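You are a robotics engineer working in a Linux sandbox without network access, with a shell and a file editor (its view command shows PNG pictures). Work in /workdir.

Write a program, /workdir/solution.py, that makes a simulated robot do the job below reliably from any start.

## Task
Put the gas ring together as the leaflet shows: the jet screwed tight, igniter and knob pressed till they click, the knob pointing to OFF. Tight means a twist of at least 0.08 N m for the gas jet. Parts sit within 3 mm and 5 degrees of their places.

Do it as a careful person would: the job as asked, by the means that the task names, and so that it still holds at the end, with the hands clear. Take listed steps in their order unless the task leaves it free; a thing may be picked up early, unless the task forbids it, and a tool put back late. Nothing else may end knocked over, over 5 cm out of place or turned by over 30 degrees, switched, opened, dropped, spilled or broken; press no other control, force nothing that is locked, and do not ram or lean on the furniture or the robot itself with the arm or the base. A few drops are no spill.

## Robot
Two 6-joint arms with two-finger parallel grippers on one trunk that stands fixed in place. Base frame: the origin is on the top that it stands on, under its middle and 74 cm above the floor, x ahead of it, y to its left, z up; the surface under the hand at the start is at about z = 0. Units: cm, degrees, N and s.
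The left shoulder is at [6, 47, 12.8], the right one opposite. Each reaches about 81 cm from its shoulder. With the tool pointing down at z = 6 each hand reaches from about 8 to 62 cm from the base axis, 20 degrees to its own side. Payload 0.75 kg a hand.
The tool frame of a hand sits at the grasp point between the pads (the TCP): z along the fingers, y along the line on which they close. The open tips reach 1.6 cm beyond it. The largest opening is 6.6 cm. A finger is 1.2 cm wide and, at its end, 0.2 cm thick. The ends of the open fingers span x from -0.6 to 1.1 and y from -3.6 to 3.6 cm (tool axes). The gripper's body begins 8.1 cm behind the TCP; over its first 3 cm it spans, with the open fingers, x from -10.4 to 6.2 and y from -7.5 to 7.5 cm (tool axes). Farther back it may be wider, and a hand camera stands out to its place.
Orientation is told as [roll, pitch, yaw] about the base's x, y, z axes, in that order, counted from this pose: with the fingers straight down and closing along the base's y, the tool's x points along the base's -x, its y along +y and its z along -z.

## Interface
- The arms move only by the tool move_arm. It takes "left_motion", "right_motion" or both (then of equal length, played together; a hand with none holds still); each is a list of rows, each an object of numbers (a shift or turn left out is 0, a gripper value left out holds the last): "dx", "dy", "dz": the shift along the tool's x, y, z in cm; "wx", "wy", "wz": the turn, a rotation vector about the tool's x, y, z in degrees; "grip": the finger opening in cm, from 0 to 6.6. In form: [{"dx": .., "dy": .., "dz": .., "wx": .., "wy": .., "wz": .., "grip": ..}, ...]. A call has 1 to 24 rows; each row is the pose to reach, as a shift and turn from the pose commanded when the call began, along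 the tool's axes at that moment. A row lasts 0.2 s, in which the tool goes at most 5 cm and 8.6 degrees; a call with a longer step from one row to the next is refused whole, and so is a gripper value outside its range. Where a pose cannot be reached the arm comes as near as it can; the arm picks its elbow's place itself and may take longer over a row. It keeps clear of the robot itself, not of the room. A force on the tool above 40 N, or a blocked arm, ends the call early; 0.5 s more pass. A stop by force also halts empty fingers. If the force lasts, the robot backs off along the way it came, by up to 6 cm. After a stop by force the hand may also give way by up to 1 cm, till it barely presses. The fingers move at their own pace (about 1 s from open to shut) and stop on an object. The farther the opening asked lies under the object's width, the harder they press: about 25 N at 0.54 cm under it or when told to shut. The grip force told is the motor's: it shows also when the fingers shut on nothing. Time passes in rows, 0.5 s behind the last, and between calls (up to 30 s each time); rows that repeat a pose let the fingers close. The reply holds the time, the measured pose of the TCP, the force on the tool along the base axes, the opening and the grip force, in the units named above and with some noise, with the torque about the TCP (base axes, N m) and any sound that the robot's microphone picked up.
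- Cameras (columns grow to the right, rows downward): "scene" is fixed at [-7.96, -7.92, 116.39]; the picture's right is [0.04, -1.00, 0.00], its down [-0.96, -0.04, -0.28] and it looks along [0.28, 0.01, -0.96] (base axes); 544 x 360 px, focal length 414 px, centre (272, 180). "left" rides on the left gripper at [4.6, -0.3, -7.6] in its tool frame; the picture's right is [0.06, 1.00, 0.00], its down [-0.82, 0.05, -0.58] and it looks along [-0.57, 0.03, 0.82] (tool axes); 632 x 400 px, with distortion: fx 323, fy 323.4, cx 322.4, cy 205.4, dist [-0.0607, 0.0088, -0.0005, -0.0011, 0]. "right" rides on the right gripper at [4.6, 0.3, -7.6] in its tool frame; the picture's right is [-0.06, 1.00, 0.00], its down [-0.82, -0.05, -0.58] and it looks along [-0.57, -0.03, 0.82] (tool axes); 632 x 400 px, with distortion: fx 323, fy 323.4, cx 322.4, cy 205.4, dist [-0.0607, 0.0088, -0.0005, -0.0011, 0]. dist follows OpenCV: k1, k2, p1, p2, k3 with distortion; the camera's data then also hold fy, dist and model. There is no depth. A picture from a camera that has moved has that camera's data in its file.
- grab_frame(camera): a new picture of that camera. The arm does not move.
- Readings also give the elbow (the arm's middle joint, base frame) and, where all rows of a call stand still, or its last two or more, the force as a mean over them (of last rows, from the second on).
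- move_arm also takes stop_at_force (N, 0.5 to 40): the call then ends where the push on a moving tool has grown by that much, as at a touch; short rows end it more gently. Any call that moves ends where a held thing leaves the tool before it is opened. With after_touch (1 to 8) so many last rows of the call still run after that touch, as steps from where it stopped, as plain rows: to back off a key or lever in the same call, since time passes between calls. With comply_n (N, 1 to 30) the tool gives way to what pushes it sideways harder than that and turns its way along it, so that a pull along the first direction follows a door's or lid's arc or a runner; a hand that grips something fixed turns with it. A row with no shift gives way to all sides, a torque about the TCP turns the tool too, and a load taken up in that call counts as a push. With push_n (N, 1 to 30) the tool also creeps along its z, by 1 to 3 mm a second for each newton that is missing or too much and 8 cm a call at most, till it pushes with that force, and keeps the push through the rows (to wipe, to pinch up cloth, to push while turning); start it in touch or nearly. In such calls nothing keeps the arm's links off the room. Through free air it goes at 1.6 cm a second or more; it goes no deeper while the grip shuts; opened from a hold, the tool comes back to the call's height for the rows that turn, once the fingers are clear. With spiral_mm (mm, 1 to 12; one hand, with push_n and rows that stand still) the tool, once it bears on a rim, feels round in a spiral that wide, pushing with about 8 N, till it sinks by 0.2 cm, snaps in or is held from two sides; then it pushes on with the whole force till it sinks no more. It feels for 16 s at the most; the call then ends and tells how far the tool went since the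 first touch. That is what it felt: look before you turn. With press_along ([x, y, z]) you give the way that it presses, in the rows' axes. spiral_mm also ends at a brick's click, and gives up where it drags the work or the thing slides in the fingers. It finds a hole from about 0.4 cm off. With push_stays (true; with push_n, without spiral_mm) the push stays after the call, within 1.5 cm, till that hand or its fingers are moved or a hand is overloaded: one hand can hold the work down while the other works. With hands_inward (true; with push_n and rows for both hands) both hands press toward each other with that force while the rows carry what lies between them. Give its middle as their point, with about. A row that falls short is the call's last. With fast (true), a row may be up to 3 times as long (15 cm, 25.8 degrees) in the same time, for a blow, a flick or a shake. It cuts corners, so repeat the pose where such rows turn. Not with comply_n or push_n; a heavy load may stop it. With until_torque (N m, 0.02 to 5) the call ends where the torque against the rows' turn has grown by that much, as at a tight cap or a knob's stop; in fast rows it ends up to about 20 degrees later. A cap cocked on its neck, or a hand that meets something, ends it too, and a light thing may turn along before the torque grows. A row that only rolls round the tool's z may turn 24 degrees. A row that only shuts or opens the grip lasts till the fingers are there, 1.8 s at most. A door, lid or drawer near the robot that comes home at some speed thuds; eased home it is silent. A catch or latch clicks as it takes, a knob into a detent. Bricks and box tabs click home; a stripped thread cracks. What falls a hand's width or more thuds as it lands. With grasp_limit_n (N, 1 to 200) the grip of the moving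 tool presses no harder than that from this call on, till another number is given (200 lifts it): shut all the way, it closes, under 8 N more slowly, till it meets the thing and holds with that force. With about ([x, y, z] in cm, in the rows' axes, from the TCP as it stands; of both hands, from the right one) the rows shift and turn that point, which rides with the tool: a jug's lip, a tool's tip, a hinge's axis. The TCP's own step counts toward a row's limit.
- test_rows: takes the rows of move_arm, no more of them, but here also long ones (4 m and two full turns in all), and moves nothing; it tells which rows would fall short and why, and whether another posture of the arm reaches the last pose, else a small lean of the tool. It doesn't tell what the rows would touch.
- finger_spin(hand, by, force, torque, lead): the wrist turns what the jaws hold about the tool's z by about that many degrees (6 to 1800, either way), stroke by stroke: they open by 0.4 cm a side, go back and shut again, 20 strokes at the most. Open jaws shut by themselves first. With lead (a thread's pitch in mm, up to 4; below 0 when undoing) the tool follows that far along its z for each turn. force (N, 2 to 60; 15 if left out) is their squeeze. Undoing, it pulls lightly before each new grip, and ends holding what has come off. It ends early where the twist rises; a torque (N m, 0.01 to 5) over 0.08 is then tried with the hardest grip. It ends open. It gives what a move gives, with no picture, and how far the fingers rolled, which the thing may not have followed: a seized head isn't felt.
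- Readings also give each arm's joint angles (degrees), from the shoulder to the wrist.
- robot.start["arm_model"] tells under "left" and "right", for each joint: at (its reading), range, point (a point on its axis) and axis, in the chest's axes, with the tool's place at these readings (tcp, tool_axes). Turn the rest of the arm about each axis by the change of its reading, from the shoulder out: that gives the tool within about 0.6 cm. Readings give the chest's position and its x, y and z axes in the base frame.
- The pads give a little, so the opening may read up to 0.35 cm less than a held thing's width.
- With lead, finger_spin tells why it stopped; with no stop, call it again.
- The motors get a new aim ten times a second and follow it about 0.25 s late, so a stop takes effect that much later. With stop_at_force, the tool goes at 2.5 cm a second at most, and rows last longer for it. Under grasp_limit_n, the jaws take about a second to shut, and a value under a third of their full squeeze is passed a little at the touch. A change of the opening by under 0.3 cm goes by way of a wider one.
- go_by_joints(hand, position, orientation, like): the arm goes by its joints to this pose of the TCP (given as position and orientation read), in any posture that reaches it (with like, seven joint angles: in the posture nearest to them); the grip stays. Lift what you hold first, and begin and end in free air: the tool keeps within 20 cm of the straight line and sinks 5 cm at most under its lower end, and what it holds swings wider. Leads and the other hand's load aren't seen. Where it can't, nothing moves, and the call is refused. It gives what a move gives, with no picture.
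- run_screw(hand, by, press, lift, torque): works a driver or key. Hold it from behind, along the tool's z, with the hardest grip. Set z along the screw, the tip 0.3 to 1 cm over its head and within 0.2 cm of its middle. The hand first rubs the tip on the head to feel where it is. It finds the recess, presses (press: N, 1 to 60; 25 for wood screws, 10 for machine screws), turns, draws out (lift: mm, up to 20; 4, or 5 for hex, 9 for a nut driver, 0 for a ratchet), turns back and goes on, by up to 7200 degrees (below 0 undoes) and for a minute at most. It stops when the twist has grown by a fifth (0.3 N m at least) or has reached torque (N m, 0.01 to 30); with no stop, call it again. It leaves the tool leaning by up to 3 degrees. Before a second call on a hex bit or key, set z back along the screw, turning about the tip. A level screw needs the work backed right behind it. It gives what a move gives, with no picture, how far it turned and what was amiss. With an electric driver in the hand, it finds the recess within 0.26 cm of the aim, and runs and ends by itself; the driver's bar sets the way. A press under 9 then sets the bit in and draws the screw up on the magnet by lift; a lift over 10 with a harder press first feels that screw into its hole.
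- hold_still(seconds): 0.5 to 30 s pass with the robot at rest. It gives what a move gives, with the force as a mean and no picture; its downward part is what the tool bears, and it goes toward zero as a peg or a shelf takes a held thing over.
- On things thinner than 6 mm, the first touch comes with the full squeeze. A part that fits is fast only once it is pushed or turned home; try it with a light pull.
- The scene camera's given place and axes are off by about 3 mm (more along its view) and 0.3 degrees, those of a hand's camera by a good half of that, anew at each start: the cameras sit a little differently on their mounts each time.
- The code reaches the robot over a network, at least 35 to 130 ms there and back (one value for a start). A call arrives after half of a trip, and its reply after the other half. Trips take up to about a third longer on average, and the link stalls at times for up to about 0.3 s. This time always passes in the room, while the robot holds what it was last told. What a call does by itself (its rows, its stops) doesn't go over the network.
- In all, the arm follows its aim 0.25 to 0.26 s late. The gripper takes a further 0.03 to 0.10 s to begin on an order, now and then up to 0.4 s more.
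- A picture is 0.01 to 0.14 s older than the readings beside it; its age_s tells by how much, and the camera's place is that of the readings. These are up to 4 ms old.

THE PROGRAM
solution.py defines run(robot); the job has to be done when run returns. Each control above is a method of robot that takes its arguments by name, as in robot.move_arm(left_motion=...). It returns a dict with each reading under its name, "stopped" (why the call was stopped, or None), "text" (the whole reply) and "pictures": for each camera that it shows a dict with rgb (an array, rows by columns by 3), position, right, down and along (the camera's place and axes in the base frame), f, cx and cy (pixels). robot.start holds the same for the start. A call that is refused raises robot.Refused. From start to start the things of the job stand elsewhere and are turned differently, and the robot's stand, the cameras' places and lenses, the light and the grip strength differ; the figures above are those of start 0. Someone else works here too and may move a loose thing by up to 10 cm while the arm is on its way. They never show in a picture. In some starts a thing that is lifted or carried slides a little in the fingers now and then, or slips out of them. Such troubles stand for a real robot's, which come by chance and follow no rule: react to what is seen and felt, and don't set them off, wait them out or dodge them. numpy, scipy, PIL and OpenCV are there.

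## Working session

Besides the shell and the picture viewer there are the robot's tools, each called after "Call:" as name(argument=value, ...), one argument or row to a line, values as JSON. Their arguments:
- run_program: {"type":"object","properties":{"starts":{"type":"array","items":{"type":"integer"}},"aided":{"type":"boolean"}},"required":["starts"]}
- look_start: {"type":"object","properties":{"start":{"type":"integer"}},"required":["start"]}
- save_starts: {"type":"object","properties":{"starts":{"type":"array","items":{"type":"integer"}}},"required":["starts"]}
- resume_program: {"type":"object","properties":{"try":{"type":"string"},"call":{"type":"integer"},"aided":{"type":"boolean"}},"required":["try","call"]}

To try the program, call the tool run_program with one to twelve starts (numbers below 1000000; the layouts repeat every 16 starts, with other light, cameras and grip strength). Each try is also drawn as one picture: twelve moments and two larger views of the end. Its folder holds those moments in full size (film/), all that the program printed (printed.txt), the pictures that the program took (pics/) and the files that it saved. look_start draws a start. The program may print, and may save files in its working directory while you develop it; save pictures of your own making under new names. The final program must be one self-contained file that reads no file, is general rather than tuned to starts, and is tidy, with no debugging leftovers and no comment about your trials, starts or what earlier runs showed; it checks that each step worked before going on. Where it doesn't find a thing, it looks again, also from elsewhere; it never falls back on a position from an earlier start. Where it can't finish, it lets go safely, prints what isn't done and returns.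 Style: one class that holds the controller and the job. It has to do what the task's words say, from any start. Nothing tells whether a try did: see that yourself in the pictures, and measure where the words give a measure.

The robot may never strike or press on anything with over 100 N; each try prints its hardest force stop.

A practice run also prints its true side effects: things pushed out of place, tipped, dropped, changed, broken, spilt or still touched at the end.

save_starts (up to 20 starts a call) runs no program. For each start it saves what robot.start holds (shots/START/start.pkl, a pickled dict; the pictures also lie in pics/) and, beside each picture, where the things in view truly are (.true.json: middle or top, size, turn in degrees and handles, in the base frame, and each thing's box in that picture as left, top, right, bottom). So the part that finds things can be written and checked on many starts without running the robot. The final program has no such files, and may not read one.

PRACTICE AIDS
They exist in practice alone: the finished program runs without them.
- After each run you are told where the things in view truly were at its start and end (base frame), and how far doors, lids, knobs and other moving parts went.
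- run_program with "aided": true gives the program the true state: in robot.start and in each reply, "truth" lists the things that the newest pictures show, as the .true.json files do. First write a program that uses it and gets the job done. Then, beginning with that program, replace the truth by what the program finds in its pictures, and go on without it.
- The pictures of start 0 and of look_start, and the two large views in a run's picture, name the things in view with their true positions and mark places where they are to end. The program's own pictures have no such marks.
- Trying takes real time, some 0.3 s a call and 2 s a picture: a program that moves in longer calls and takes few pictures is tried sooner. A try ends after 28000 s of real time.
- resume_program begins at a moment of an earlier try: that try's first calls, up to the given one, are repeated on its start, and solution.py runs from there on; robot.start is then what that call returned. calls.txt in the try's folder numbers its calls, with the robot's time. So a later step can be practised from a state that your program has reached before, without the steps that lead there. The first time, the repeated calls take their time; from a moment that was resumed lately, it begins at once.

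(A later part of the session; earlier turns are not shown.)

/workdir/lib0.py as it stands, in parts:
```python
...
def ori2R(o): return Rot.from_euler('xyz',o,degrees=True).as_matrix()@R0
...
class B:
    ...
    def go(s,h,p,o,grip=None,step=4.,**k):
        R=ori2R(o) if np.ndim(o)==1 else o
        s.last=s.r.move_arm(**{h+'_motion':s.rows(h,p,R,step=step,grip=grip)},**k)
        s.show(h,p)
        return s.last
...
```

View /workdir/v/a.png

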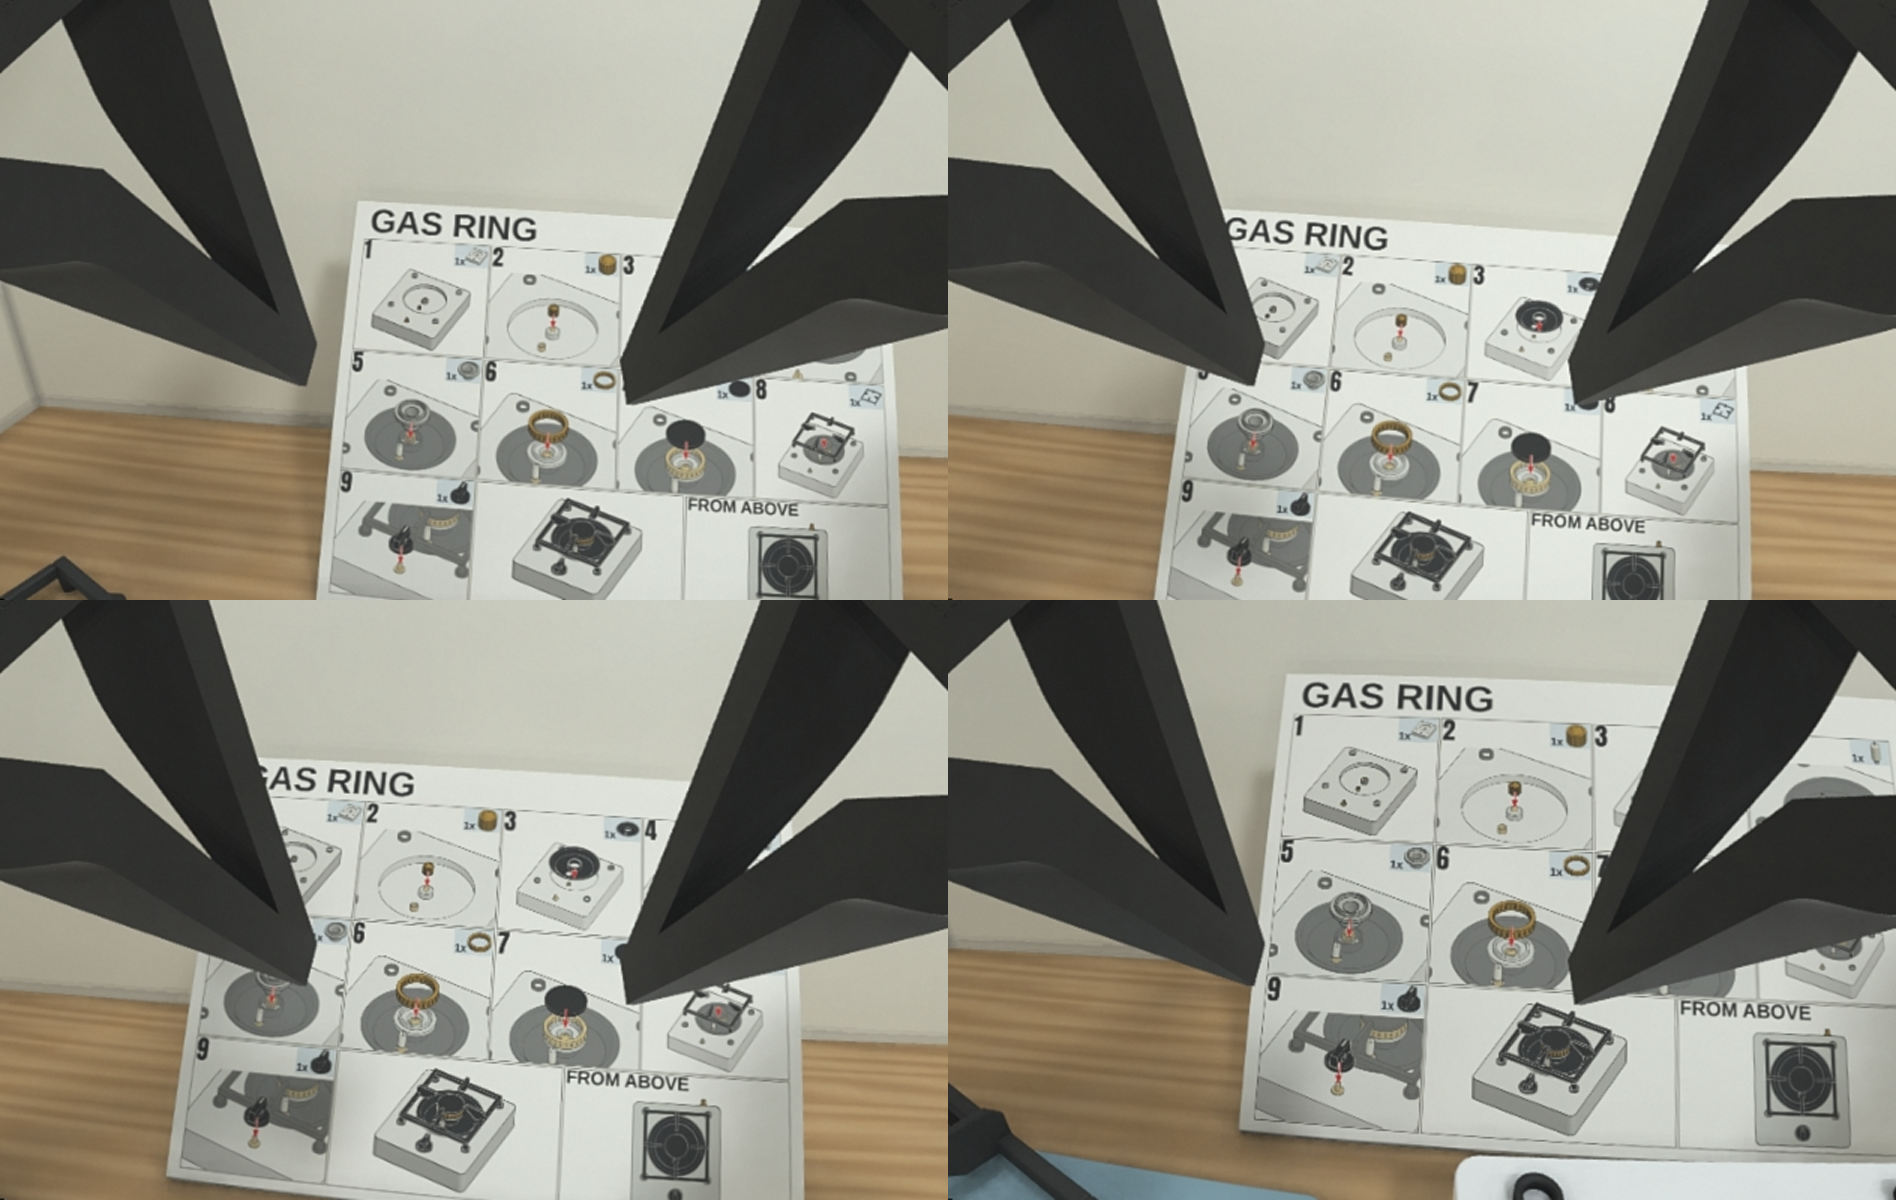

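```bash
cd /workdir
python3 - <<'E'
import pickle,numpy as np
for s in range(16):
    d=pickle.load(open(f'/workdir/shots/{s}/start.pkl','rb'))
    print(s,d['left_position'],d['left_orientation'],d['right_position'],d['right_orientation'],d['chest position'],d['arm_model']['left']['point'][1], np.round(d['pictures']['scene']['position']),d['pictures']['scene']['f'],d['pictures']['scene']['rgb'].shape,d['pictures']['left']['f'],d['pictures']['left']['rgb'].shape)
    for h in ('left','right'):
        m=d['arm_model'][h]; P=np.array(m['point']); 
        from lib0 import *
        R=ori2R(d[h+'_orientation']); c=d['pictures'][h]
        print('    ',np.round([np.linalg.norm(P[3]-P[2]),np.linalg.norm(P[5]-P[3]),np.linalg.norm(m['tcp']-P[5])],2), np.round(R.T@(c['position']-d[h+'_position']),2),np.round(R.T@c['along'],3),np.round(R.T@c['right'],3),c['cx'],c['cy'])
E
cat > solution.py <<'E'
import sys,os
sys.path.insert(0,'/workdir')
from lib0 import *
def run(robot):
    b=B(robot)
    def look(h,p,o):
        b.go(h,p,o); 
        t=b.last['text']; print('   ',[l for l in t.split('\n') if not l.startswith(('left_','right_','chest','time'))])
        b.go(h,p,o)
        robot.grab_frame(camera=h)
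    b.go('left',[28,35,26],[0,0,0])
    # base
    look('right',[38,-6,20],[0,0,0])
    look('right',[36,-6,10],[0,0,0])
    look('right',[25,-6,11],[0,0,0])
    look('right',[27,-6,12],[0,-30,0])
    look('right',[40,-6,18],[0,30,0])
    look('right',[30,-6,14],[0,30,0])
    look('right',[36,-10,12],[25,0,90])
    look('right',[25,-10,11],[25,0,90])
    look('right',[30,-25,20],[0,0,0])
    # bowl
    look('right',[44,-42.7,8],[0,0,0])
    look('right',[47,-42.7,12],[0,30,0])
    look('right',[36,-42.7,6],[0,-30,0])
    # crown, cover, body
    look('right',[24,-43.5,6],[0,0,0])
    look('right',[25,-54.6,6],[0,0,0])
    look('right',[24,-40,14],[0,0,0])
    look('right',[18.5,-25.4,6.5],[0,0,0])
    look('right',[18,-29,5],[30,0,90])
    b.go('right',[30,-35,25],[0,0,0])
    look('left',[40,32,14],[0,0,0])
    look('left',[43,32,20],[0,30,0])
    look('left',[25,24,6],[0,0,0])
    look('left',[24,39.9,5],[0,0,0])
    look('left',[16.4,32.8,6],[0,0,0])
    look('left',[17,-0,12],[0,0,0])
    look('left',[17.5,-0.5,7],[0,0,0])
E
```

```text
0 [33.07, 12.18, 23.83] [0.7, 0.6, -0.2] [31.05, -16.8, 23.86] [-0.7, 0.6, 0.2] [0.02, -0.0, 12.8] [6.0, 47.0, 0.0] [ -8.  -8. 116.] 413.6 (360, 544, 3) 323.0 (400, 632, 3)
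     [30.59 29.99 19.97] [ 4.63 -0.22 -7.62] [-0.575  0.035  0.817] [ 0.06   0.998 -0.   ] 322.4 205.4
     [30.59 30.01 19.97] [ 4.66  0.26 -7.61] [-0.575 -0.034  0.818] [-0.059  0.998  0.001] 322.4 205.4
1 [35.69, 21.71, 23.9] [0.6, 0.6, -0.2] [32.34, -14.1, 23.9] [-0.8, 0.5, 0.3] [0.01, 0.01, 12.8] [6.0, 47.0, 0.0] [ -3. -14. 121.] 444.3 (360, 544, 3) 323.0 (400, 632, 3)
     [30.59 30.   19.98] [ 4.75 -0.23 -7.61] [-0.574  0.035  0.818] [ 0.06   0.998 -0.001] 322.4 205.4
     [30.59 30.   19.97] [ 4.61  0.25 -7.58] [-0.574 -0.033  0.818] [-0.059  0.998 -0.001] 322.4 205.4
2 [33.65, 10.48, 23.8] [0.8, 0.5, -0.3] [42.09, -33.08, 23.89] [-0.4, 0.8, 0.2] [0.0, 0.01, 12.8] [6.0, 47.0, 0.0] [ -5.  -2. 122.] 456.0 (360, 544, 3) 323.0 (400, 632, 3)
     [30.59 30.   19.97] [ 4.64 -0.35 -7.63] [-0.575  0.034  0.818] [0.059 0.998 0.   ] 322.4 205.4
     [30.59 30.   19.97] [ 4.65  0.29 -7.61] [-0.575 -0.034  0.817] [-0.061  0.998 -0.001] 322.4 205.4
3 [33.87, 9.8, 23.76] [0.8, 0.5, -0.2] [30.36, -18.05, 23.91] [-0.7, 0.5, 0.3] [-0.01, 0.01, 12.79] [6.0, 47.0, 0.0] [-14.   9. 116.] 426.7 (360, 544, 3) 323.0 (400, 632, 3)
     [30.59 30.   19.97] [ 4.65 -0.33 -7.64] [-0.573  0.034  0.819] [ 0.058  0.998 -0.001] 322.4 205.4
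     [30.59 29.99 19.97] [ 4.66  0.3  -7.62] [-0.574 -0.034  0.818] [-0.061  0.998 -0.001] 322.4 205.4
4 [28.0, 6.95, 27.17] [0.7, 0.4, -0.3] [31.09, -16.79, 28.05] [-0.7, 0.5, 0.4] [0.01, -0.01, 12.81] [6.0, 47.0, 0.0] [  2. -14. 120.] 418.8 (360, 544, 3) 323.0 (400, 632, 3)
     [30.59 30.   19.97] [ 4.63 -0.21 -7.63] [-0.574  0.036  0.818] [ 0.06   0.998 -0.001] 322.4 205.4
     [30.59 30.   19.97] [ 4.65  0.29 -7.59] [-0.573 -0.033  0.819] [-0.06   0.998 -0.002] 322.4 205.4
5 [30.41, 28.7, 28.41] [0.4, 0.6, -0.1] [28.68, -3.09, 23.74] [-0.9, 0.5, 0.3] [-0.0, 0.0, 12.79] [6.0, 47.0, 0.0] [ -3.  21. 120.] 459.3 (360, 544, 3) 323.0 (400, 632, 3)
     [30.58 30.   19.97] [ 4.58 -0.21 -7.62] [-0.574  0.034  0.818] [0.06  0.998 0.001] 322.4 205.4
     [30.59 30.   19.98] [ 4.65  0.26 -7.6 ] [-0.574 -0.036  0.818] [-0.06   0.998  0.001] 322.4 205.4
6 [34.9, 4.93, 23.74] [0.8, 0.5, -0.3] [28.17, -21.33, 29.73] [-0.6, 0.6, 0.2] [-0.0, 0.0, 12.8] [6.0, 47.0, 0.0] [ -0.  -7. 121.] 472.5 (360, 544, 3) 323.0 (400, 632, 3)
     [30.59 30.   19.97] [ 4.71 -0.28 -7.63] [-0.573  0.035  0.819] [ 0.061  0.998 -0.   ] 322.4 205.4
     [30.59 30.   19.97] [ 4.63  0.28 -7.58] [-0.573 -0.035  0.819] [-0.059  0.998  0.001] 322.4 205.4
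7 [31.1, 28.01, 31.38] [0.5, 0.6, 0.0] [28.7, -3.15, 27.45] [-0.9, 0.4, 0.3] [-0.0, -0.0, 12.81] [6.0, 47.0, 0.0] [-24. -31. 141.] 494.5 (360, 544, 3) 323.0 (400, 632, 3)
     [30.59 30.   19.98] [ 4.74 -0.21 -7.65] [-0.573  0.034  0.819] [0.06  0.998 0.   ] 322.4 205.4
     [30.59 30.   19.97] [ 4.6   0.25 -7.6 ] [-0.573 -0.033  0.819] [-0.059  0.998 -0.001] 322.4 205.4
8 [39.5, 46.97, 20.29] [0.2, 0.9, 0.0] [26.23, -32.64, 34.71] [-0.4, 0.5, 0.1] [-0.0, -0.0, 12.8] [6.0, 47.0, 0.0] [-14. -15. 121.] 473.4 (360, 544, 3) 323.0 (400, 632, 3)
     [30.59 30.   19.97] [ 4.59 -0.32 -7.66] [-0.575  0.034  0.818] [0.059 0.998 0.   ] 322.4 205.4
     [30.59 30.01 19.97] [ 4.65  0.3  -7.6 ] [-0.574 -0.035  0.818] [-0.061  0.998 -0.   ] 322.4 205.4
9 [35.02, 4.34, 23.74] [0.8, 0.6, -0.3] [34.83, -22.88, 23.89] [-0.5, 0.8, 0.3] [0.0, -0.0, 12.79] [6.0, 47.0, 0.0] [ -63. -147.   92.] 494.5 (360, 544, 3) 323.0 (400, 632, 3)
     [30.59 30.   19.97] [ 4.62 -0.36 -7.63] [-0.575  0.034  0.818] [0.059 0.998 0.001] 322.4 205.4
     [30.59 30.   19.97] [ 4.67  0.29 -7.63] [-0.576 -0.035  0.817] [-0.061  0.998 -0.   ] 322.4 205.4
10 [30.17, 18.36, 23.91] [0.6, 0.6, -0.3] [26.62, -11.03, 29.08] [-0.7, 0.5, 0.3] [-0.0, 0.01, 12.8] [6.0, 47.0, 0.0] [ -4.   9. 111.] 380.5 (360, 544, 3) 323.0 (400, 632, 3)
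     [30.59 29.99 19.97] [ 4.73 -0.33 -7.63] [-0.573  0.034  0.819] [0.06  0.998 0.001] 322.4 205.4
     [30.59 30.   19.97] [ 4.62  0.29 -7.57] [-0.574 -0.036  0.818] [-0.061  0.998  0.001] 322.4 205.4
11 [28.68, 3.15, 23.7] [0.9, 0.4, -0.3] [27.29, -22.49, 30.87] [-0.6, 0.5, 0.2] [-0.0, -0.0, 12.8] [6.0, 47.0, 0.0] [-41. -66.  67.] 406.9 (360, 544, 3) 323.0 (400, 632, 3)
     [30.59 29.99 19.97] [ 4.71 -0.28 -7.63] [-0.573  0.036  0.818] [ 0.062  0.998 -0.001] 322.4 205.4
     [30.59 30.   19.97] [ 4.62  0.28 -7.62] [-0.573 -0.033  0.819] [-0.057  0.998  0.   ] 322.4 205.4
12 [32.76, 12.99, 23.89] [0.6, 0.5, -0.2] [32.03, -14.66, 23.86] [-0.8, 0.6, 0.3] [-0.0, -0.01, 12.8] [6.0, 47.0, 0.0] [-13.  38. 142.] 494.5 (360, 544, 3) 323.0 (400, 632, 3)
     [30.59 30.   19.97] [ 4.69 -0.23 -7.6 ] [-0.574  0.036  0.818] [ 0.06   0.998 -0.001] 322.4 205.4
     [30.59 30.   19.97] [ 4.63  0.25 -7.57] [-0.574 -0.032  0.818] [-0.058  0.998 -0.001] 322.4 205.4
13 [30.18, 34.99, 29.19] [0.3, 0.6, 0.0] [39.53, -46.98, 20.35] [-0.2, 0.8, 0.3] [-0.0, 0.0, 12.79] [6.0, 47.0, 0.0] [ -8.   2. 111.] 427.9 (360, 544, 3) 323.0 (400, 632, 3)
     [30.59 30.   19.97] [ 4.69 -0.23 -7.6 ] [-0.573  0.034  0.819] [0.06  0.998 0.001] 322.4 205.4
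     [30.59 29.99 19.97] [ 4.63  0.26 -7.62] [-0.574 -0.034  0.818] [-0.06   0.998 -0.001] 322.4 205.4
14 [27.72, 7.85, 27.62] [0.8, 0.5, -0.3] [41.55, -32.67, 23.95] [-0.4, 0.6, 0.2] [0.01, -0.0, 12.8] [6.0, 47.0, 0.0] [-16. -12. 147.] 494.5 (360, 544, 3) 323.0 (400, 632, 3)
     [30.59 30.   19.97] [ 4.58 -0.36 -7.64] [-0.574  0.036  0.818] [ 0.06   0.998 -0.001] 322.4 205.4
     [30.58 30.01 19.98] [ 4.66  0.3  -7.6 ] [-0.574 -0.033  0.818] [-0.059  0.998 -0.001] 322.4 205.4
15 [31.35, 16.21, 23.88] [0.7, 0.6, -0.2] [34.76, -6.34, 23.71] [-0.8, 0.6, 0.2] [0.0, -0.02, 12.8] [6.0, 47.0, 0.0] [-22.  28. 150.] 494.5 (360, 544, 3) 323.0 (400, 632, 3)
     [30.59 30.   19.97] [ 4.72 -0.25 -7.59] [-0.574  0.034  0.818] [0.06  0.998 0.   ] 322.4 205.4
     [30.59 30.   19.97] [ 4.64  0.28 -7.63] [-0.575 -0.035  0.818] [-0.06   0.998  0.001] 322.4 205.4
```

Call:
run_program(
  starts=[0],
)

```text
start 0: the program ran to its end; ended at 69 s after 74 calls; force stops 0; side effects: none; picture: runs/003_start0/film.png
truly, at the start (base frame, cm): gas ring base middle [35.0, -6.0, 3.8], turned -90.0 degrees; drip bowl middle [45.4, -42.7, 1.9], turned -170.0 degrees; burner body middle [17.5, -25.4, 1.7], turned -56.0 degrees; flame crown middle [22.4, -43.5, 1.7], turned -23.0 degrees; burner cover middle [25.0, -54.6, 0.9], turned -160.0 degrees; pan support middle [41.1, 32.6, 2.9], turned 155.0 degrees; gas jet middle [23.1, 39.9, 0.8], turned 174.0 degrees; control knob middle [15.4, 32.8, 1.2], turned 121.0 degrees; blue board middle [34.4, 25.1, 1.0], turned -95.0 degrees; blue board middle [33.6, -38.7, 0.5], turned -84.0 degrees; leaflet middle [61.6, -3.4, 13.3], turned -92.0 degrees
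truly, at the end (base frame, cm): gas ring base middle [35.0, -6.0, 3.8], turned -90.0 degrees; drip bowl middle [45.4, -42.7, 1.9], turned -170.0 degrees; burner body middle [12.8, -20.7, 1.7], turned -57.0 degrees; flame crown middle [22.4, -43.5, 1.7], turned -23.0 degrees; burner cover middle [25.0, -54.6, 0.9], turned -160.0 degrees; pan support middle [41.1, 32.6, 2.9], turned 155.0 degrees; igniter middle [16.8, -2.4, 1.7], turned 172.0 degrees; control knob middle [15.4, 32.8, 1.2], turned 121.0 degrees; blue board middle [33.6, -38.7, 0.5], turned -84.0 degrees; blue board middle [34.4, 25.1, 1.0], turned -95.0 degrees; leaflet middle [61.6, -3.4, 13.3], turned -92.0 degrees
, 31.95, 13.96] [-0.2, 0.1, -0.4] F [-2.4, 1.3, -1.0] w 6.58 0.1 None []
left t 55.2 -> [43 32 20] at [43.28, 31.95, 20.08] [0.3, 29.2, 0.1] F [-3.4, 1.8, -1.6] w 6.58 0.0 None []
    ["left joints allow a turn about the tool's z of: [190.0, -150.0]"]
left t 56.0 -> [43 32 20] at [43.26, 31.93, 20.04] [0.0, 29.8, 0.1] F [1.5, 0.1, 0.5] w 6.58 0.0 None []
left t 58.1 -> [25 24  6] at [24.84, 24.01, 5.93] [0.4, 0.8, 0.1] F [1.1, -1.9, 0.1] w 6.58 0.1 None []
    ["left joints allow a turn about the tool's z of: [220.0, -120.0]"]
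left t 59.0 -> [25 24  6] at [25.02, 24.02, 5.97] [0.0, -0.1, 0.2] F [1.9, -2.6, 0.0] w 6.58 0.1 None []
left t 60.5 -> [24.  39.9  5. ] at [24.07, 39.79, 5.11] [-0.5, -0.5, -0.1] F [1.9, -0.3, 0.0] w 6.58 0.1 None []
    ["left joints allow a turn about the tool's z of: [190.0, -150.0]"]
left t 61.3 -> [24.  39.9  5. ] at [24.03, 39.93, 5.09] [-0.5, -0.4, -0.1] F [0.4, -0.3, -0.3] w 6.58 0.1 None []
left t 62.7 -> [16.4 32.8  6. ] at [19.63, 35.83, 5.38] [0.2, 0.6, 2.0] F [-0.1, -0.3, -1.1] w 6.58 0.2 stopped in row 3 (left hand): the arm was blocked (upper arm on something outside); the commanded pose is now the measured one []
    ["left joints allow a turn about the tool's z of: [210.0, -130.0]", 'the left upper arm leant on something, up to 60 N', 'hardest press of base, trunk or arm so far: 52 N', 'stops so far: 1', 'stopped in row 3 (left hand): the arm was blocked (upper arm on something outside); the commanded pose is now the measured one']
left t 63.8 -> [16.4 32.8  6. ] at [19.56, 35.9, 5.39] [0.5, 0.8, 5.0] F [-0.4, 0.7, -0.2] w 6.58 0.0 stopped in row 2 (left hand): the arm was blocked (upper arm on something outside); the commanded pose is now the measured one []
left t 66.5 -> [17  0 12] at [16.92, 0.39, 11.55] [0.7, -0.1, -0.2] F [-1.9, 3.5, -0.1] w 6.58 0.1 None []
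    ["left joints allow a turn about the tool's z of: [250.0, -90.0]", 'the left upper arm leant on something, up to 7 N', 'hardest press of base, trunk or arm so far: 52 N', 'stops so far: 2']
left t 67.3 -> [17  0 12] at [16.99, -0.13, 12.07] [0.1, 0.0, 0.0] F [-1.2, 3.1, -0.5] w 6.58 0.1 None []
left t 68.4 -> [17.5 -0.5  7. ] at [17.58, -0.85, 7.54] [-0.3, -0.1, 0.3] F [0.3, -1.2, 0.6] w 6.58 0.1 None []
    ["left joints allow a turn about the tool's z of: [250.0, -90.0]", 'hardest press of base, trunk or arm so far: 52 N', 'stops so far: 2']
left t 69.2 -> [17.5 -0.5  7. ] at [17.53, -0.5, 6.72] [0.0, 0.0, -0.2] F [0.2, -0.5, 1.3] w 6.58 0.1 None []
```

```bash
cd /workdir; cat > mont.py <<'E'
import cv2,numpy as np,sys,glob
def mont(files,out='v/a.png',cols=3,scale=1.0,crop=None,flip=True,gamma=1.0):
    ims=[]
    for f in files:
        im=cv2.imread(f) if isinstance(f,str) else f
        if crop: im=im[crop[1]:crop[3],crop[0]:crop[2]]
        if flip and (not isinstance(f,str) or 'scene' not in f): im=im[::-1,::-1]
        im=cv2.resize(im,None,fx=scale,fy=scale,interpolation=cv2.INTER_CUBIC if scale>=1 else cv2.INTER_AREA)
        if gamma!=1: im=(255*(im/255.)**gamma).astype(np.uint8)
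        if isinstance(f,str): cv2.putText(im,f.split('/')[-1][:-4],(3,14),0,0.5,(0,0,255),1)
        ims.append(im)
    H=max(i.shape[0] for i in ims);W=max(i.shape[1] for i in ims)
    ims=[cv2.copyMakeBorder(i,0,H-i.shape[0],0,W-i.shape[1],0) for i in ims]
    while len(ims)%cols: ims.append(np.zeros_like(ims[0]))
    cv2.imwrite(out,np.vstack([np.hstack(ims[i:i+cols]) for i in range(0,len(ims),cols)]))
E
grep -v "^    \[\"right joints" runs/003_start0/printed.txt | cut -c1-150 | awk 'NR%2==1' | head -20; python3 - <<'E'
from mont import *
fs=sorted(glob.glob('runs/003_start0/pics/*.png'))[3:]
print([f.split('/')[-1] for f in fs])
mont(fs[:9],'v/a.png');mont(fs[9:17]+fs[17:18],'v/b.png',gamma=.7);mont(fs[18:],'v/c.png',gamma=.7)
E
```

```text
left t 1.8 -> [28 35 26] at [28.14, 34.89, 26.1] [-0.4, -0.2, 0.2] F [1.4, -1.4, 1.2] w 6.58 0.0 None []
right t 4.0 -> [38 -6 20] at [38.12, -5.96, 20.07] [0.0, -0.1, 0.1] F [-3.2, -4.8, -2.7] w 6.59 0.0 None []
right t 6.2 -> [36 -6 10] at [36.01, -5.91, 9.99] [0.0, -0.2, 0.0] F [3.3, 4.2, 1.3] w 6.59 0.1 None []
right t 8.3 -> [25 -6 11] at [25.02, -6.11, 11.25] [0.2, -0.4, -0.3] F [2.4, 2.7, 1.2] w 6.59 0.0 None []
right t 10.6 -> [27 -6 12] at [27.15, -6.02, 12.05] [0.2, -30.1, 0.0] F [0.4, 3.4, -0.6] w 6.59 0.0 None []
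    ['right hand out of reach, approached as far as the arm can: row 7 (row 7: joint 5 at its end (1 is at the shoulder); short by 0.8 cm and 3.0 degr
right t 15.0 -> [30 -6 14] at [30.05, -5.86, 12.92] [-1.4, 30.6, -0.4] F [4.3, 5.8, 0.3] w 6.59 0.1 None []
right t 19.0 -> [ 36 -10  12] at [35.98, -10.03, 12.5] [25.1, -0.8, 89.6] F [3.1, 3.1, 0.5] w 6.59 0.1 None []
right t 21.1 -> [ 25 -10  11] at [25.06, -10.03, 10.37] [25.2, 0.9, 90.5] F [2.7, 2.7, -0.4] w 6.59 0.0 None []
right t 25.1 -> [ 30 -25  20] at [29.86, -24.89, 20.34] [1.3, -0.3, -0.3] F [2.2, 2.2, 0.3] w 6.59 0.0 None []
right t 28.0 -> [ 44.  -42.7   8. ] at [43.49, -42.89, 7.95] [-0.1, 0.8, -0.2] F [-2.6, -0.6, -1.1] w 6.59 0.1 None []
right t 30.4 -> [ 47.  -42.7  12. ] at [47.22, -42.5, 12.01] [-0.4, 29.4, 0.2] F [-4.1, -0.7, -1.0] w 6.59 0.0 None []
right t 33.6 -> [ 36.  -42.7   6. ] at [36.11, -42.74, 5.99] [0.3, -29.2, -1.0] F [2.2, 0.2, -1.0] w 6.59 0.0 None []
right t 35.9 -> [ 24.  -43.5   6. ] at [24.26, -43.59, 6.05] [-0.2, -1.0, 0.6] F [1.9, 0.0, -0.3] w 6.59 0.1 None []
right t 38.1 -> [ 25.  -54.6   6. ] at [24.31, -54.27, 5.72] [0.6, 1.3, -0.3] F [-0.9, -0.4, -0.3] w 6.59 0.1 None []
right t 40.6 -> [ 24 -40  14] at [23.95, -40.35, 13.49] [-0.6, 0.1, -0.1] F [-0.5, -0.7, -1.6] w 6.59 0.1 None []
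right t 43.2 -> [ 18.5 -25.4   6.5] at [18.62, -25.8, 6.87] [-0.5, -0.3, 0.2] F [-0.9, -1.9, 0.4] w 6.59 0.0 None []
right t 47.2 -> [ 18 -29   5] at [17.81, -28.7, 4.9] [30.1, -0.4, 89.5] F [-2.1, -1.0, -0.7] w 6.59 0.0 None []
right t 51.1 -> [ 30 -35  25] at [29.75, -35.05, 24.8] [0.5, 0.2, 0.1] F [-1.5, -1.2, -2.0] w 6.59 0.1 None []
    ["left joints allow a turn about the tool's z of: [190.0, -150.0]"]
['004_right.png', '008_right.png', '011_right.png', '015_right.png', '018_right.png', '022_right.png', '025_right.png', '029_right.png', '032_right.png', '036_right.png', '039_right.png', '043_right.png', '046_right.png', '050_right.png', '053_right.png', '057_right.png', '060_right.png', '065_left.png', '068_left.png', '072_left.png', '075_left.png', '079_left.png', '082_left.png', '086_left.png']
```

View /workdir/v/a.png

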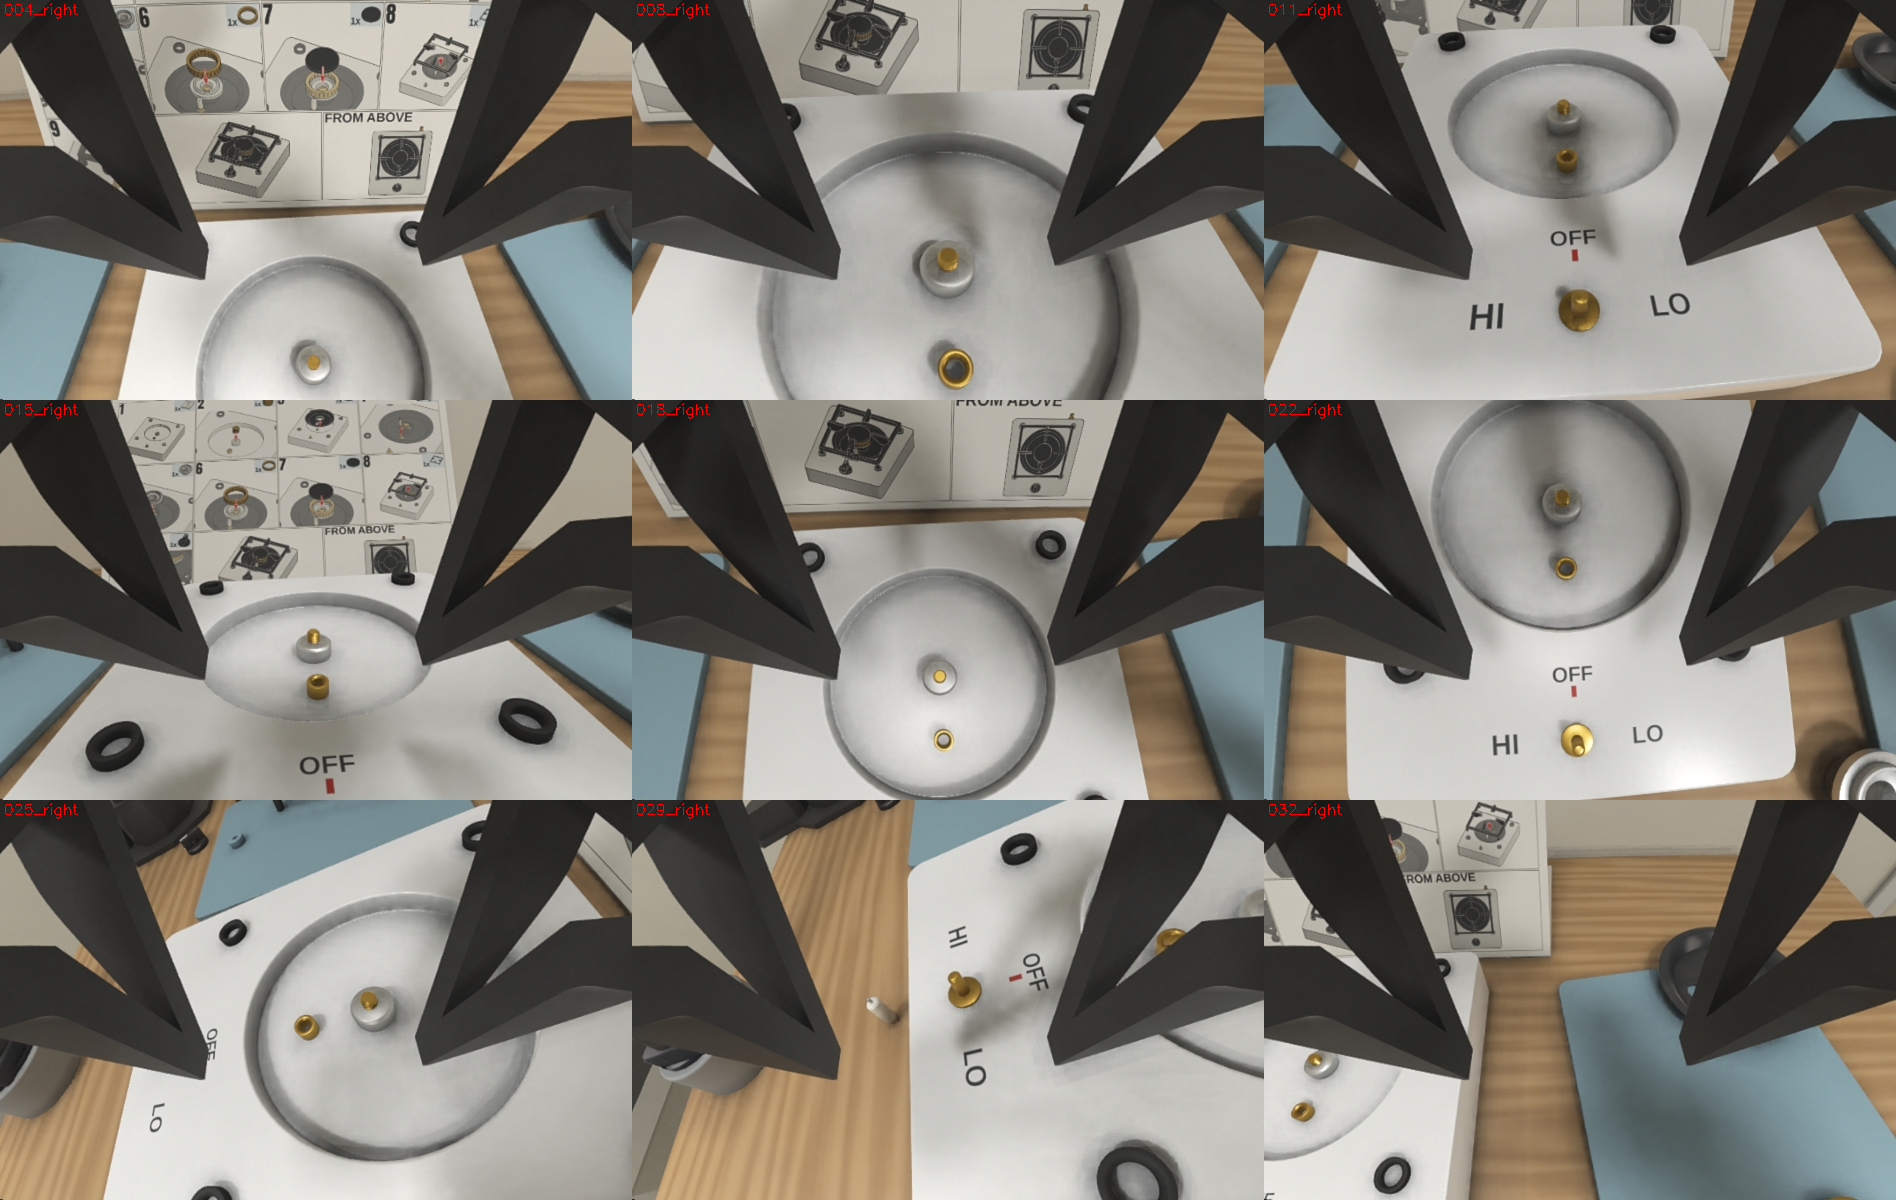

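View /workdir/v/b.png

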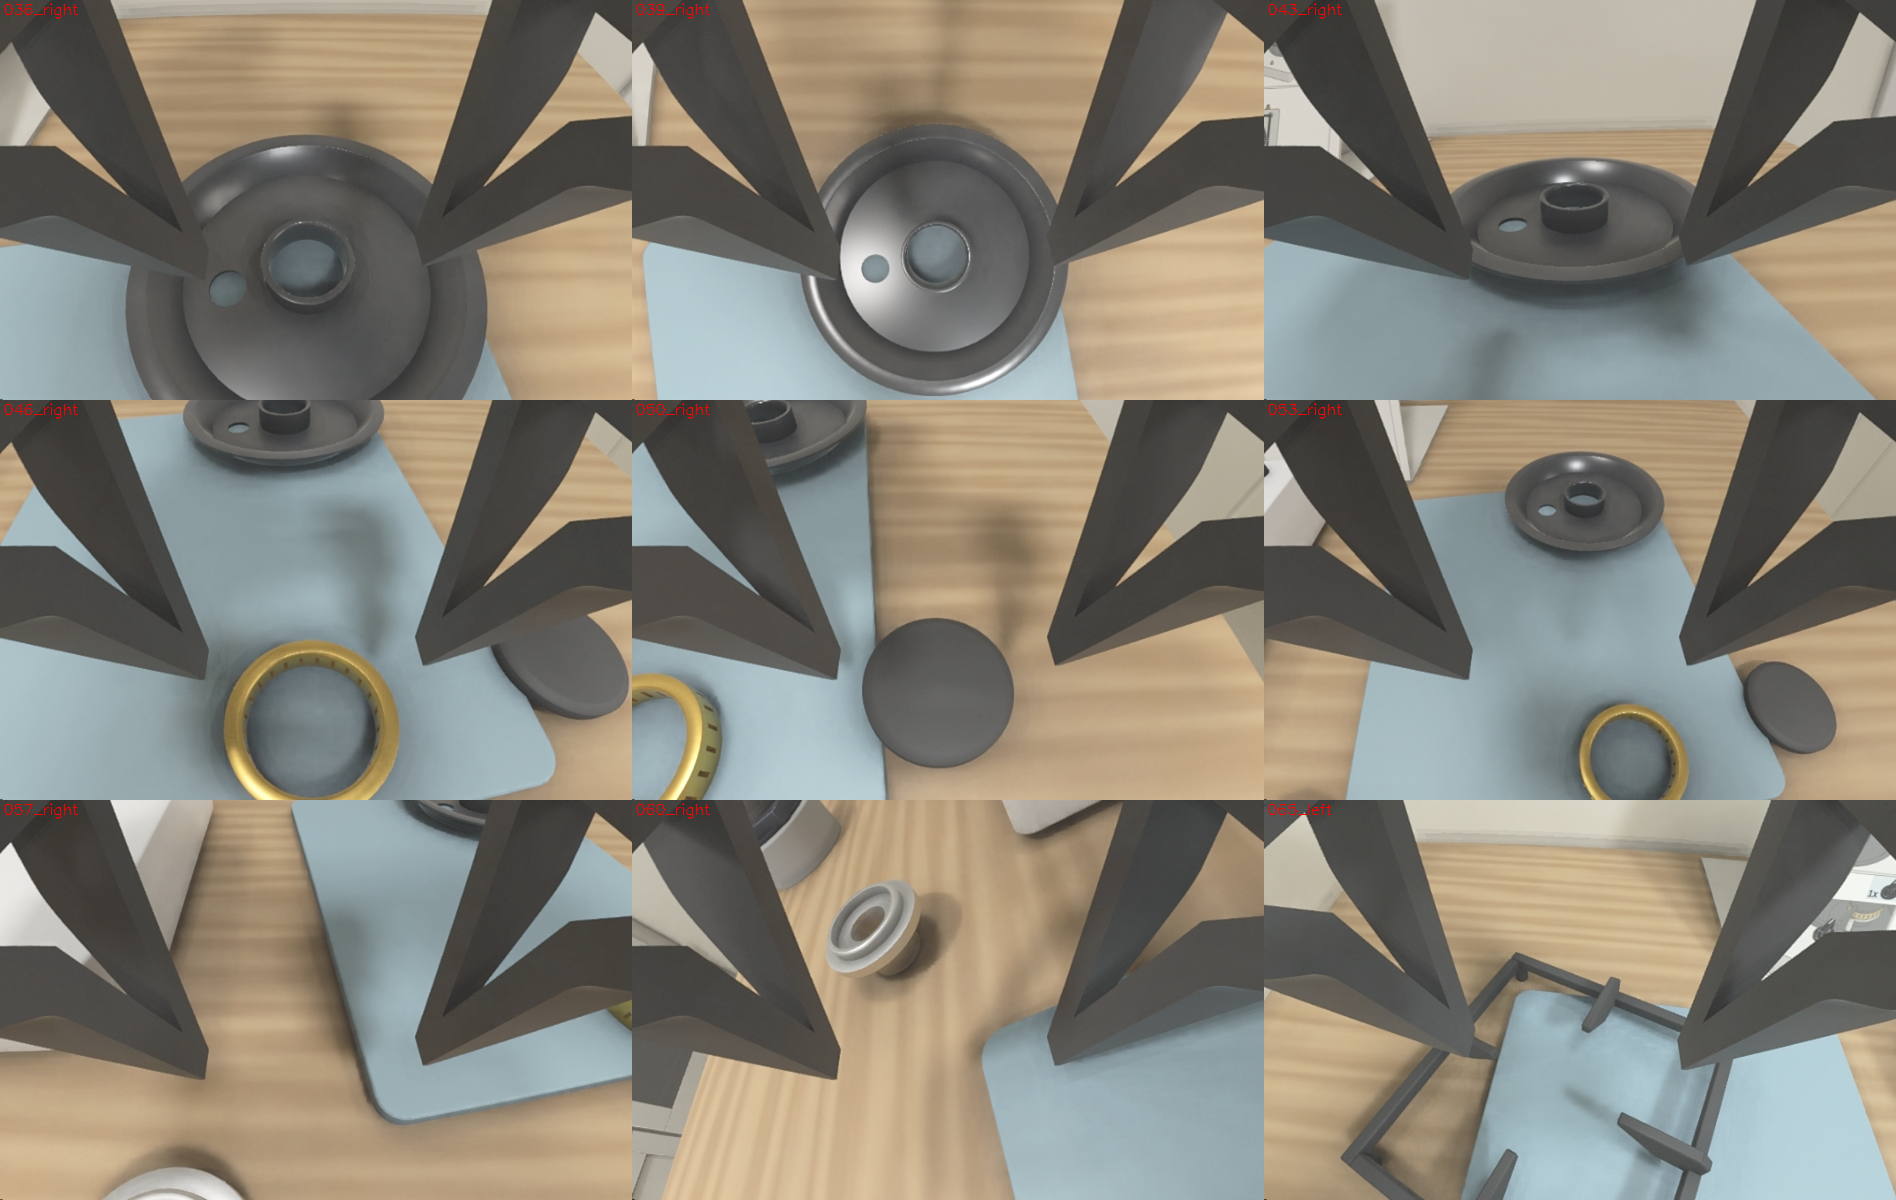

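View /workdir/v/c.png

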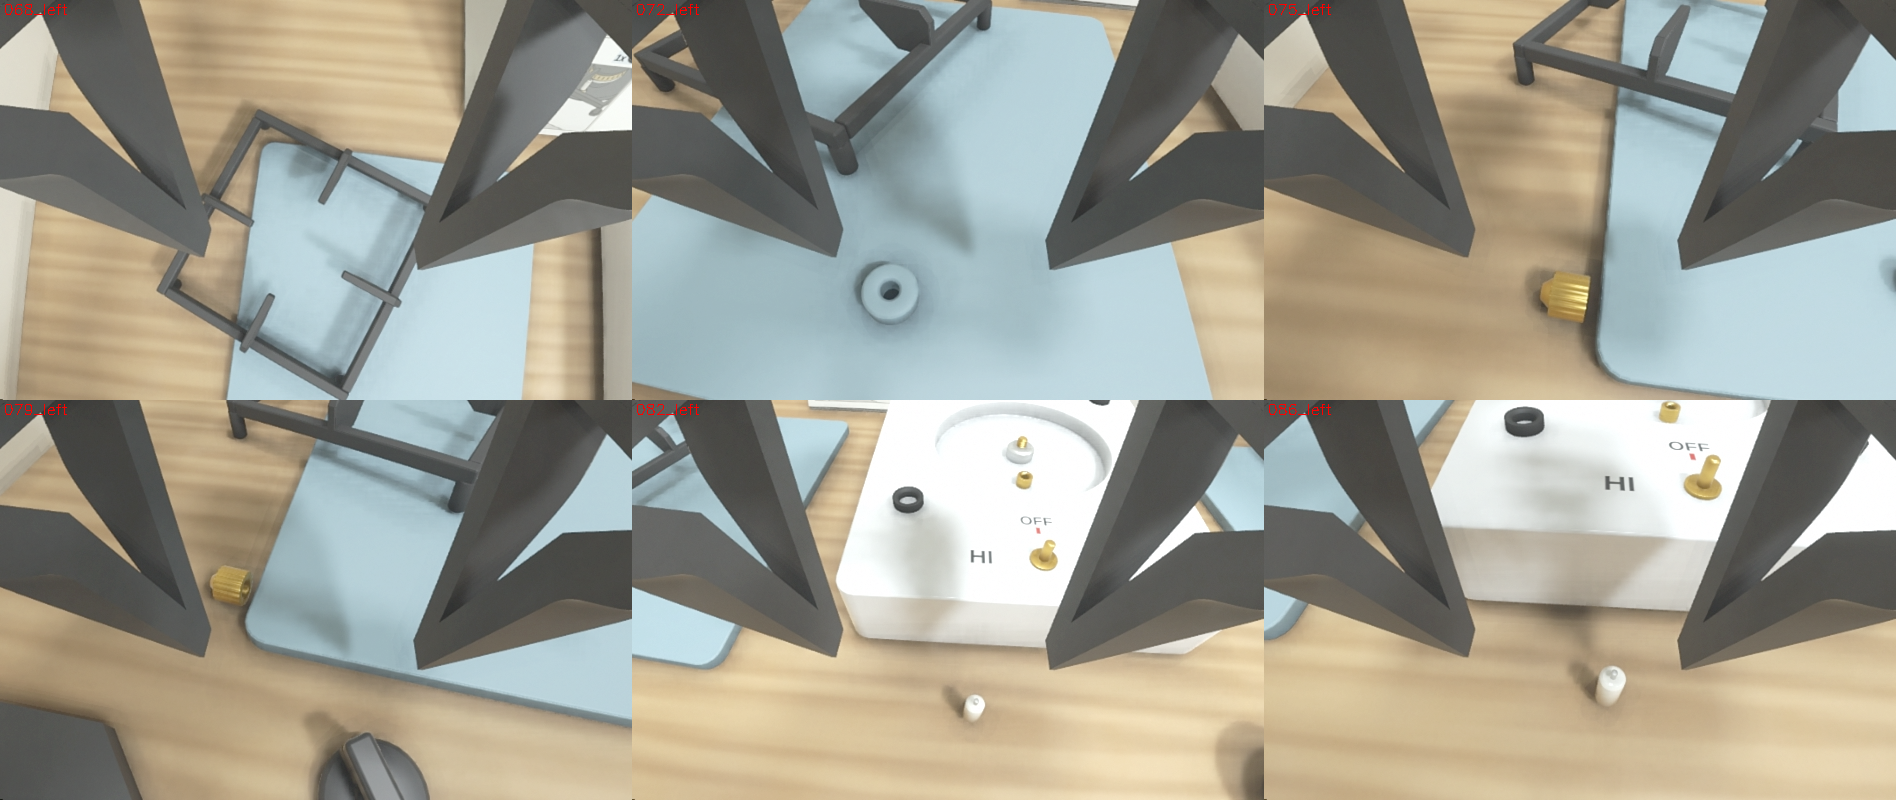

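```bash
cd /workdir
cat > ba0.py <<'E'
import numpy as np,json,cv2
from scipy.optimize import least_squares
from scipy.spatial.transform import Rotation as Rot
D='runs/003_start0/pics/'
obs={'004_right':dict(stub=(314,362),fr=(412,234)),
'022_right':dict(stub=(299,97),sock=(302,168),red=(310,291),disc=(313,340),HI=(241,345),LO=(384,334),OFF=(308,274)),
'011_right':dict(stub=(299,104),sock=(303,156),red=(311,255),disc=(315,311),fl=(187,40),fr=(399,33),HI=(223,316),LO=(406,304),OFF=(308,238)),
'015_right':dict(stub=(313,233),sock=(318,281),fl=(211,185),fr=(403,176),nl=(114,341),nr=(527,316),red=(330,386),OFF=(326,364)),
'018_right':dict(stub=(308,276),sock=(311,340),fl=(178,156),fr=(419,143)),
'025_right':dict(stub=(369,198),sock=(306,224),nl=(232,131),fl=(476,32),LO=(156,317),OFF=(210,244)),
'029_right':dict(disc=(332,191),red=(384,177),nl=(386,46),nr=(506,374),sock=(538,139),HI=(325,136),LO=(342,267),OFF=(402,171)),
'082_left':dict(stub=(390,38),sock=(392,76),nl=(275,96),HI=(349,156),OFF=(404,121),red=(406,131),disc=(411,159)),
}
del obs['004_right']
def cam(n):
    j=json.load(open(D+n+'.json')); return np.array([j['right'],j['down'],j['along']]).T,np.array(j['position']),j
def proj(R,p,j,X):
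    K=np.array([[j['f'],0,j['cx']],[0,j['fy'],j['cy']],[0,0,1]])
    return cv2.projectPoints((X-p)@R,np.zeros(3),np.zeros(3),K,np.array(j['dist'],float))[0][:,0]
P0=dict(stub=(38,-6,6),sock=(34.5,-6,5),red=(27,-6,5.5),disc=(25,-6,5.7),HI=(25,-2,5.5),LO=(25,-10,5.5),OFF=(28,-6,5.5),fl=(46,2,6),fr=(46,-14,6),nl=(30,2,6),nr=(30,-14,6))
names=list(P0);views=list(obs)
def res(x):
    P=dict(zip(names,x[:3*len(names)].reshape(-1,3)));c=x[3*len(names):].reshape(-1,6);r=[]
    for v,d in zip(views,c):
        R,p,j=cam(v);R=Rot.from_rotvec(d[:3]).as_matrix()@R;p=p+d[3:]
        X=np.array([P[k] for k in obs[v]]);u=np.array([631,399])-np.array(list(obs[v].values()))
        r+=list((proj(R,p,j,X)-u).ravel());r+=list(d[:3]/.1)+list(d[3:]/1.)
    r+=[30*(P[a][2]-P['red'][2]) for a in('HI','LO','OFF')]+[30*(P[a][2]-P['fl'][2]) for a in('fr','nl','nr')]
    r+=[30*(P[a][1]+6) for a in('stub','sock','red','disc','OFF')]
    return np.array(r)
s=least_squares(res,np.r_[np.array(list(P0.values())).ravel(),np.zeros(6*len(views))],loss='soft_l1')
np.set_printoptions(precision=2,suppress=True)
for n,p in zip(names,s.x[:33].reshape(-1,3)):print(n,p)
for v,d in zip(views,s.x[33:].reshape(-1,6)):print(v,np.degrees(d[:3]),d[3:])
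print(np.std(s.fun))
import pickle;pickle.dump(dict(zip(views,s.x[33:].reshape(-1,6))),open('ba0.pkl','wb'))
E
python3 ba0.py; python3 - <<'E'
from mont import *
D='runs/003_start0/pics/'
def c(n,x,y,w=50,s=6,g=1):
    im=cv2.imread(D+n+'.png')[::-1,::-1]
    im=cv2.copyMakeBorder(im,60,60,60,60,0)[y+60-w:y+60+w,x+60-w:x+60+w]
    return (255*(cv2.resize(im,(450,450),interpolation=cv2.INTER_CUBIC)/255.)**g).astype(np.uint8)
mont([c('008_right',315,265,45),c('015_right',315,262,45),c('022_right',313,340,28),c('029_right',332,188,30),c('086_left',440,78,32),c('086_left',346,287,32),c('075_left',302,297,36),c('060_right',245,130,60)],cols=4,flip=False)
E
```

```text
stub [37.14 -6.    5.83]
sock [33.34 -6.    5.05]
red [26.74 -6.02  5.84]
disc [24.3  -6.    5.94]
HI [24.32 -2.4   5.84]
LO [24.29 -9.67  5.85]
OFF [27.6  -5.98  5.83]
fl [45.48  2.46  6.15]
fr [ 45.54 -14.26   6.14]
nl [28.83  2.35  6.15]
nr [ 28.84 -14.23   6.16]
022_right [-1.65 -1.92 -0.26] [-0.02  0.59 -0.21]
011_right [-0.3  -1.32  0.13] [ 0.1   0.31 -0.14]
015_right [ 0.37 -1.68  0.66] [ 0.15  0.32 -0.29]
018_right [ 0.23 -1.62 -0.22] [ 0.15  0.11 -0.17]
025_right [-1.72 -1.18 -1.13] [-0.01  0.24  0.19]
029_right [-2.12 -0.9  -0.68] [-0.1   0.31  0.27]
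082_left [-2.07  1.37 -0.56] [-0.27  0.09  0.37]
0.3945671007658654
```

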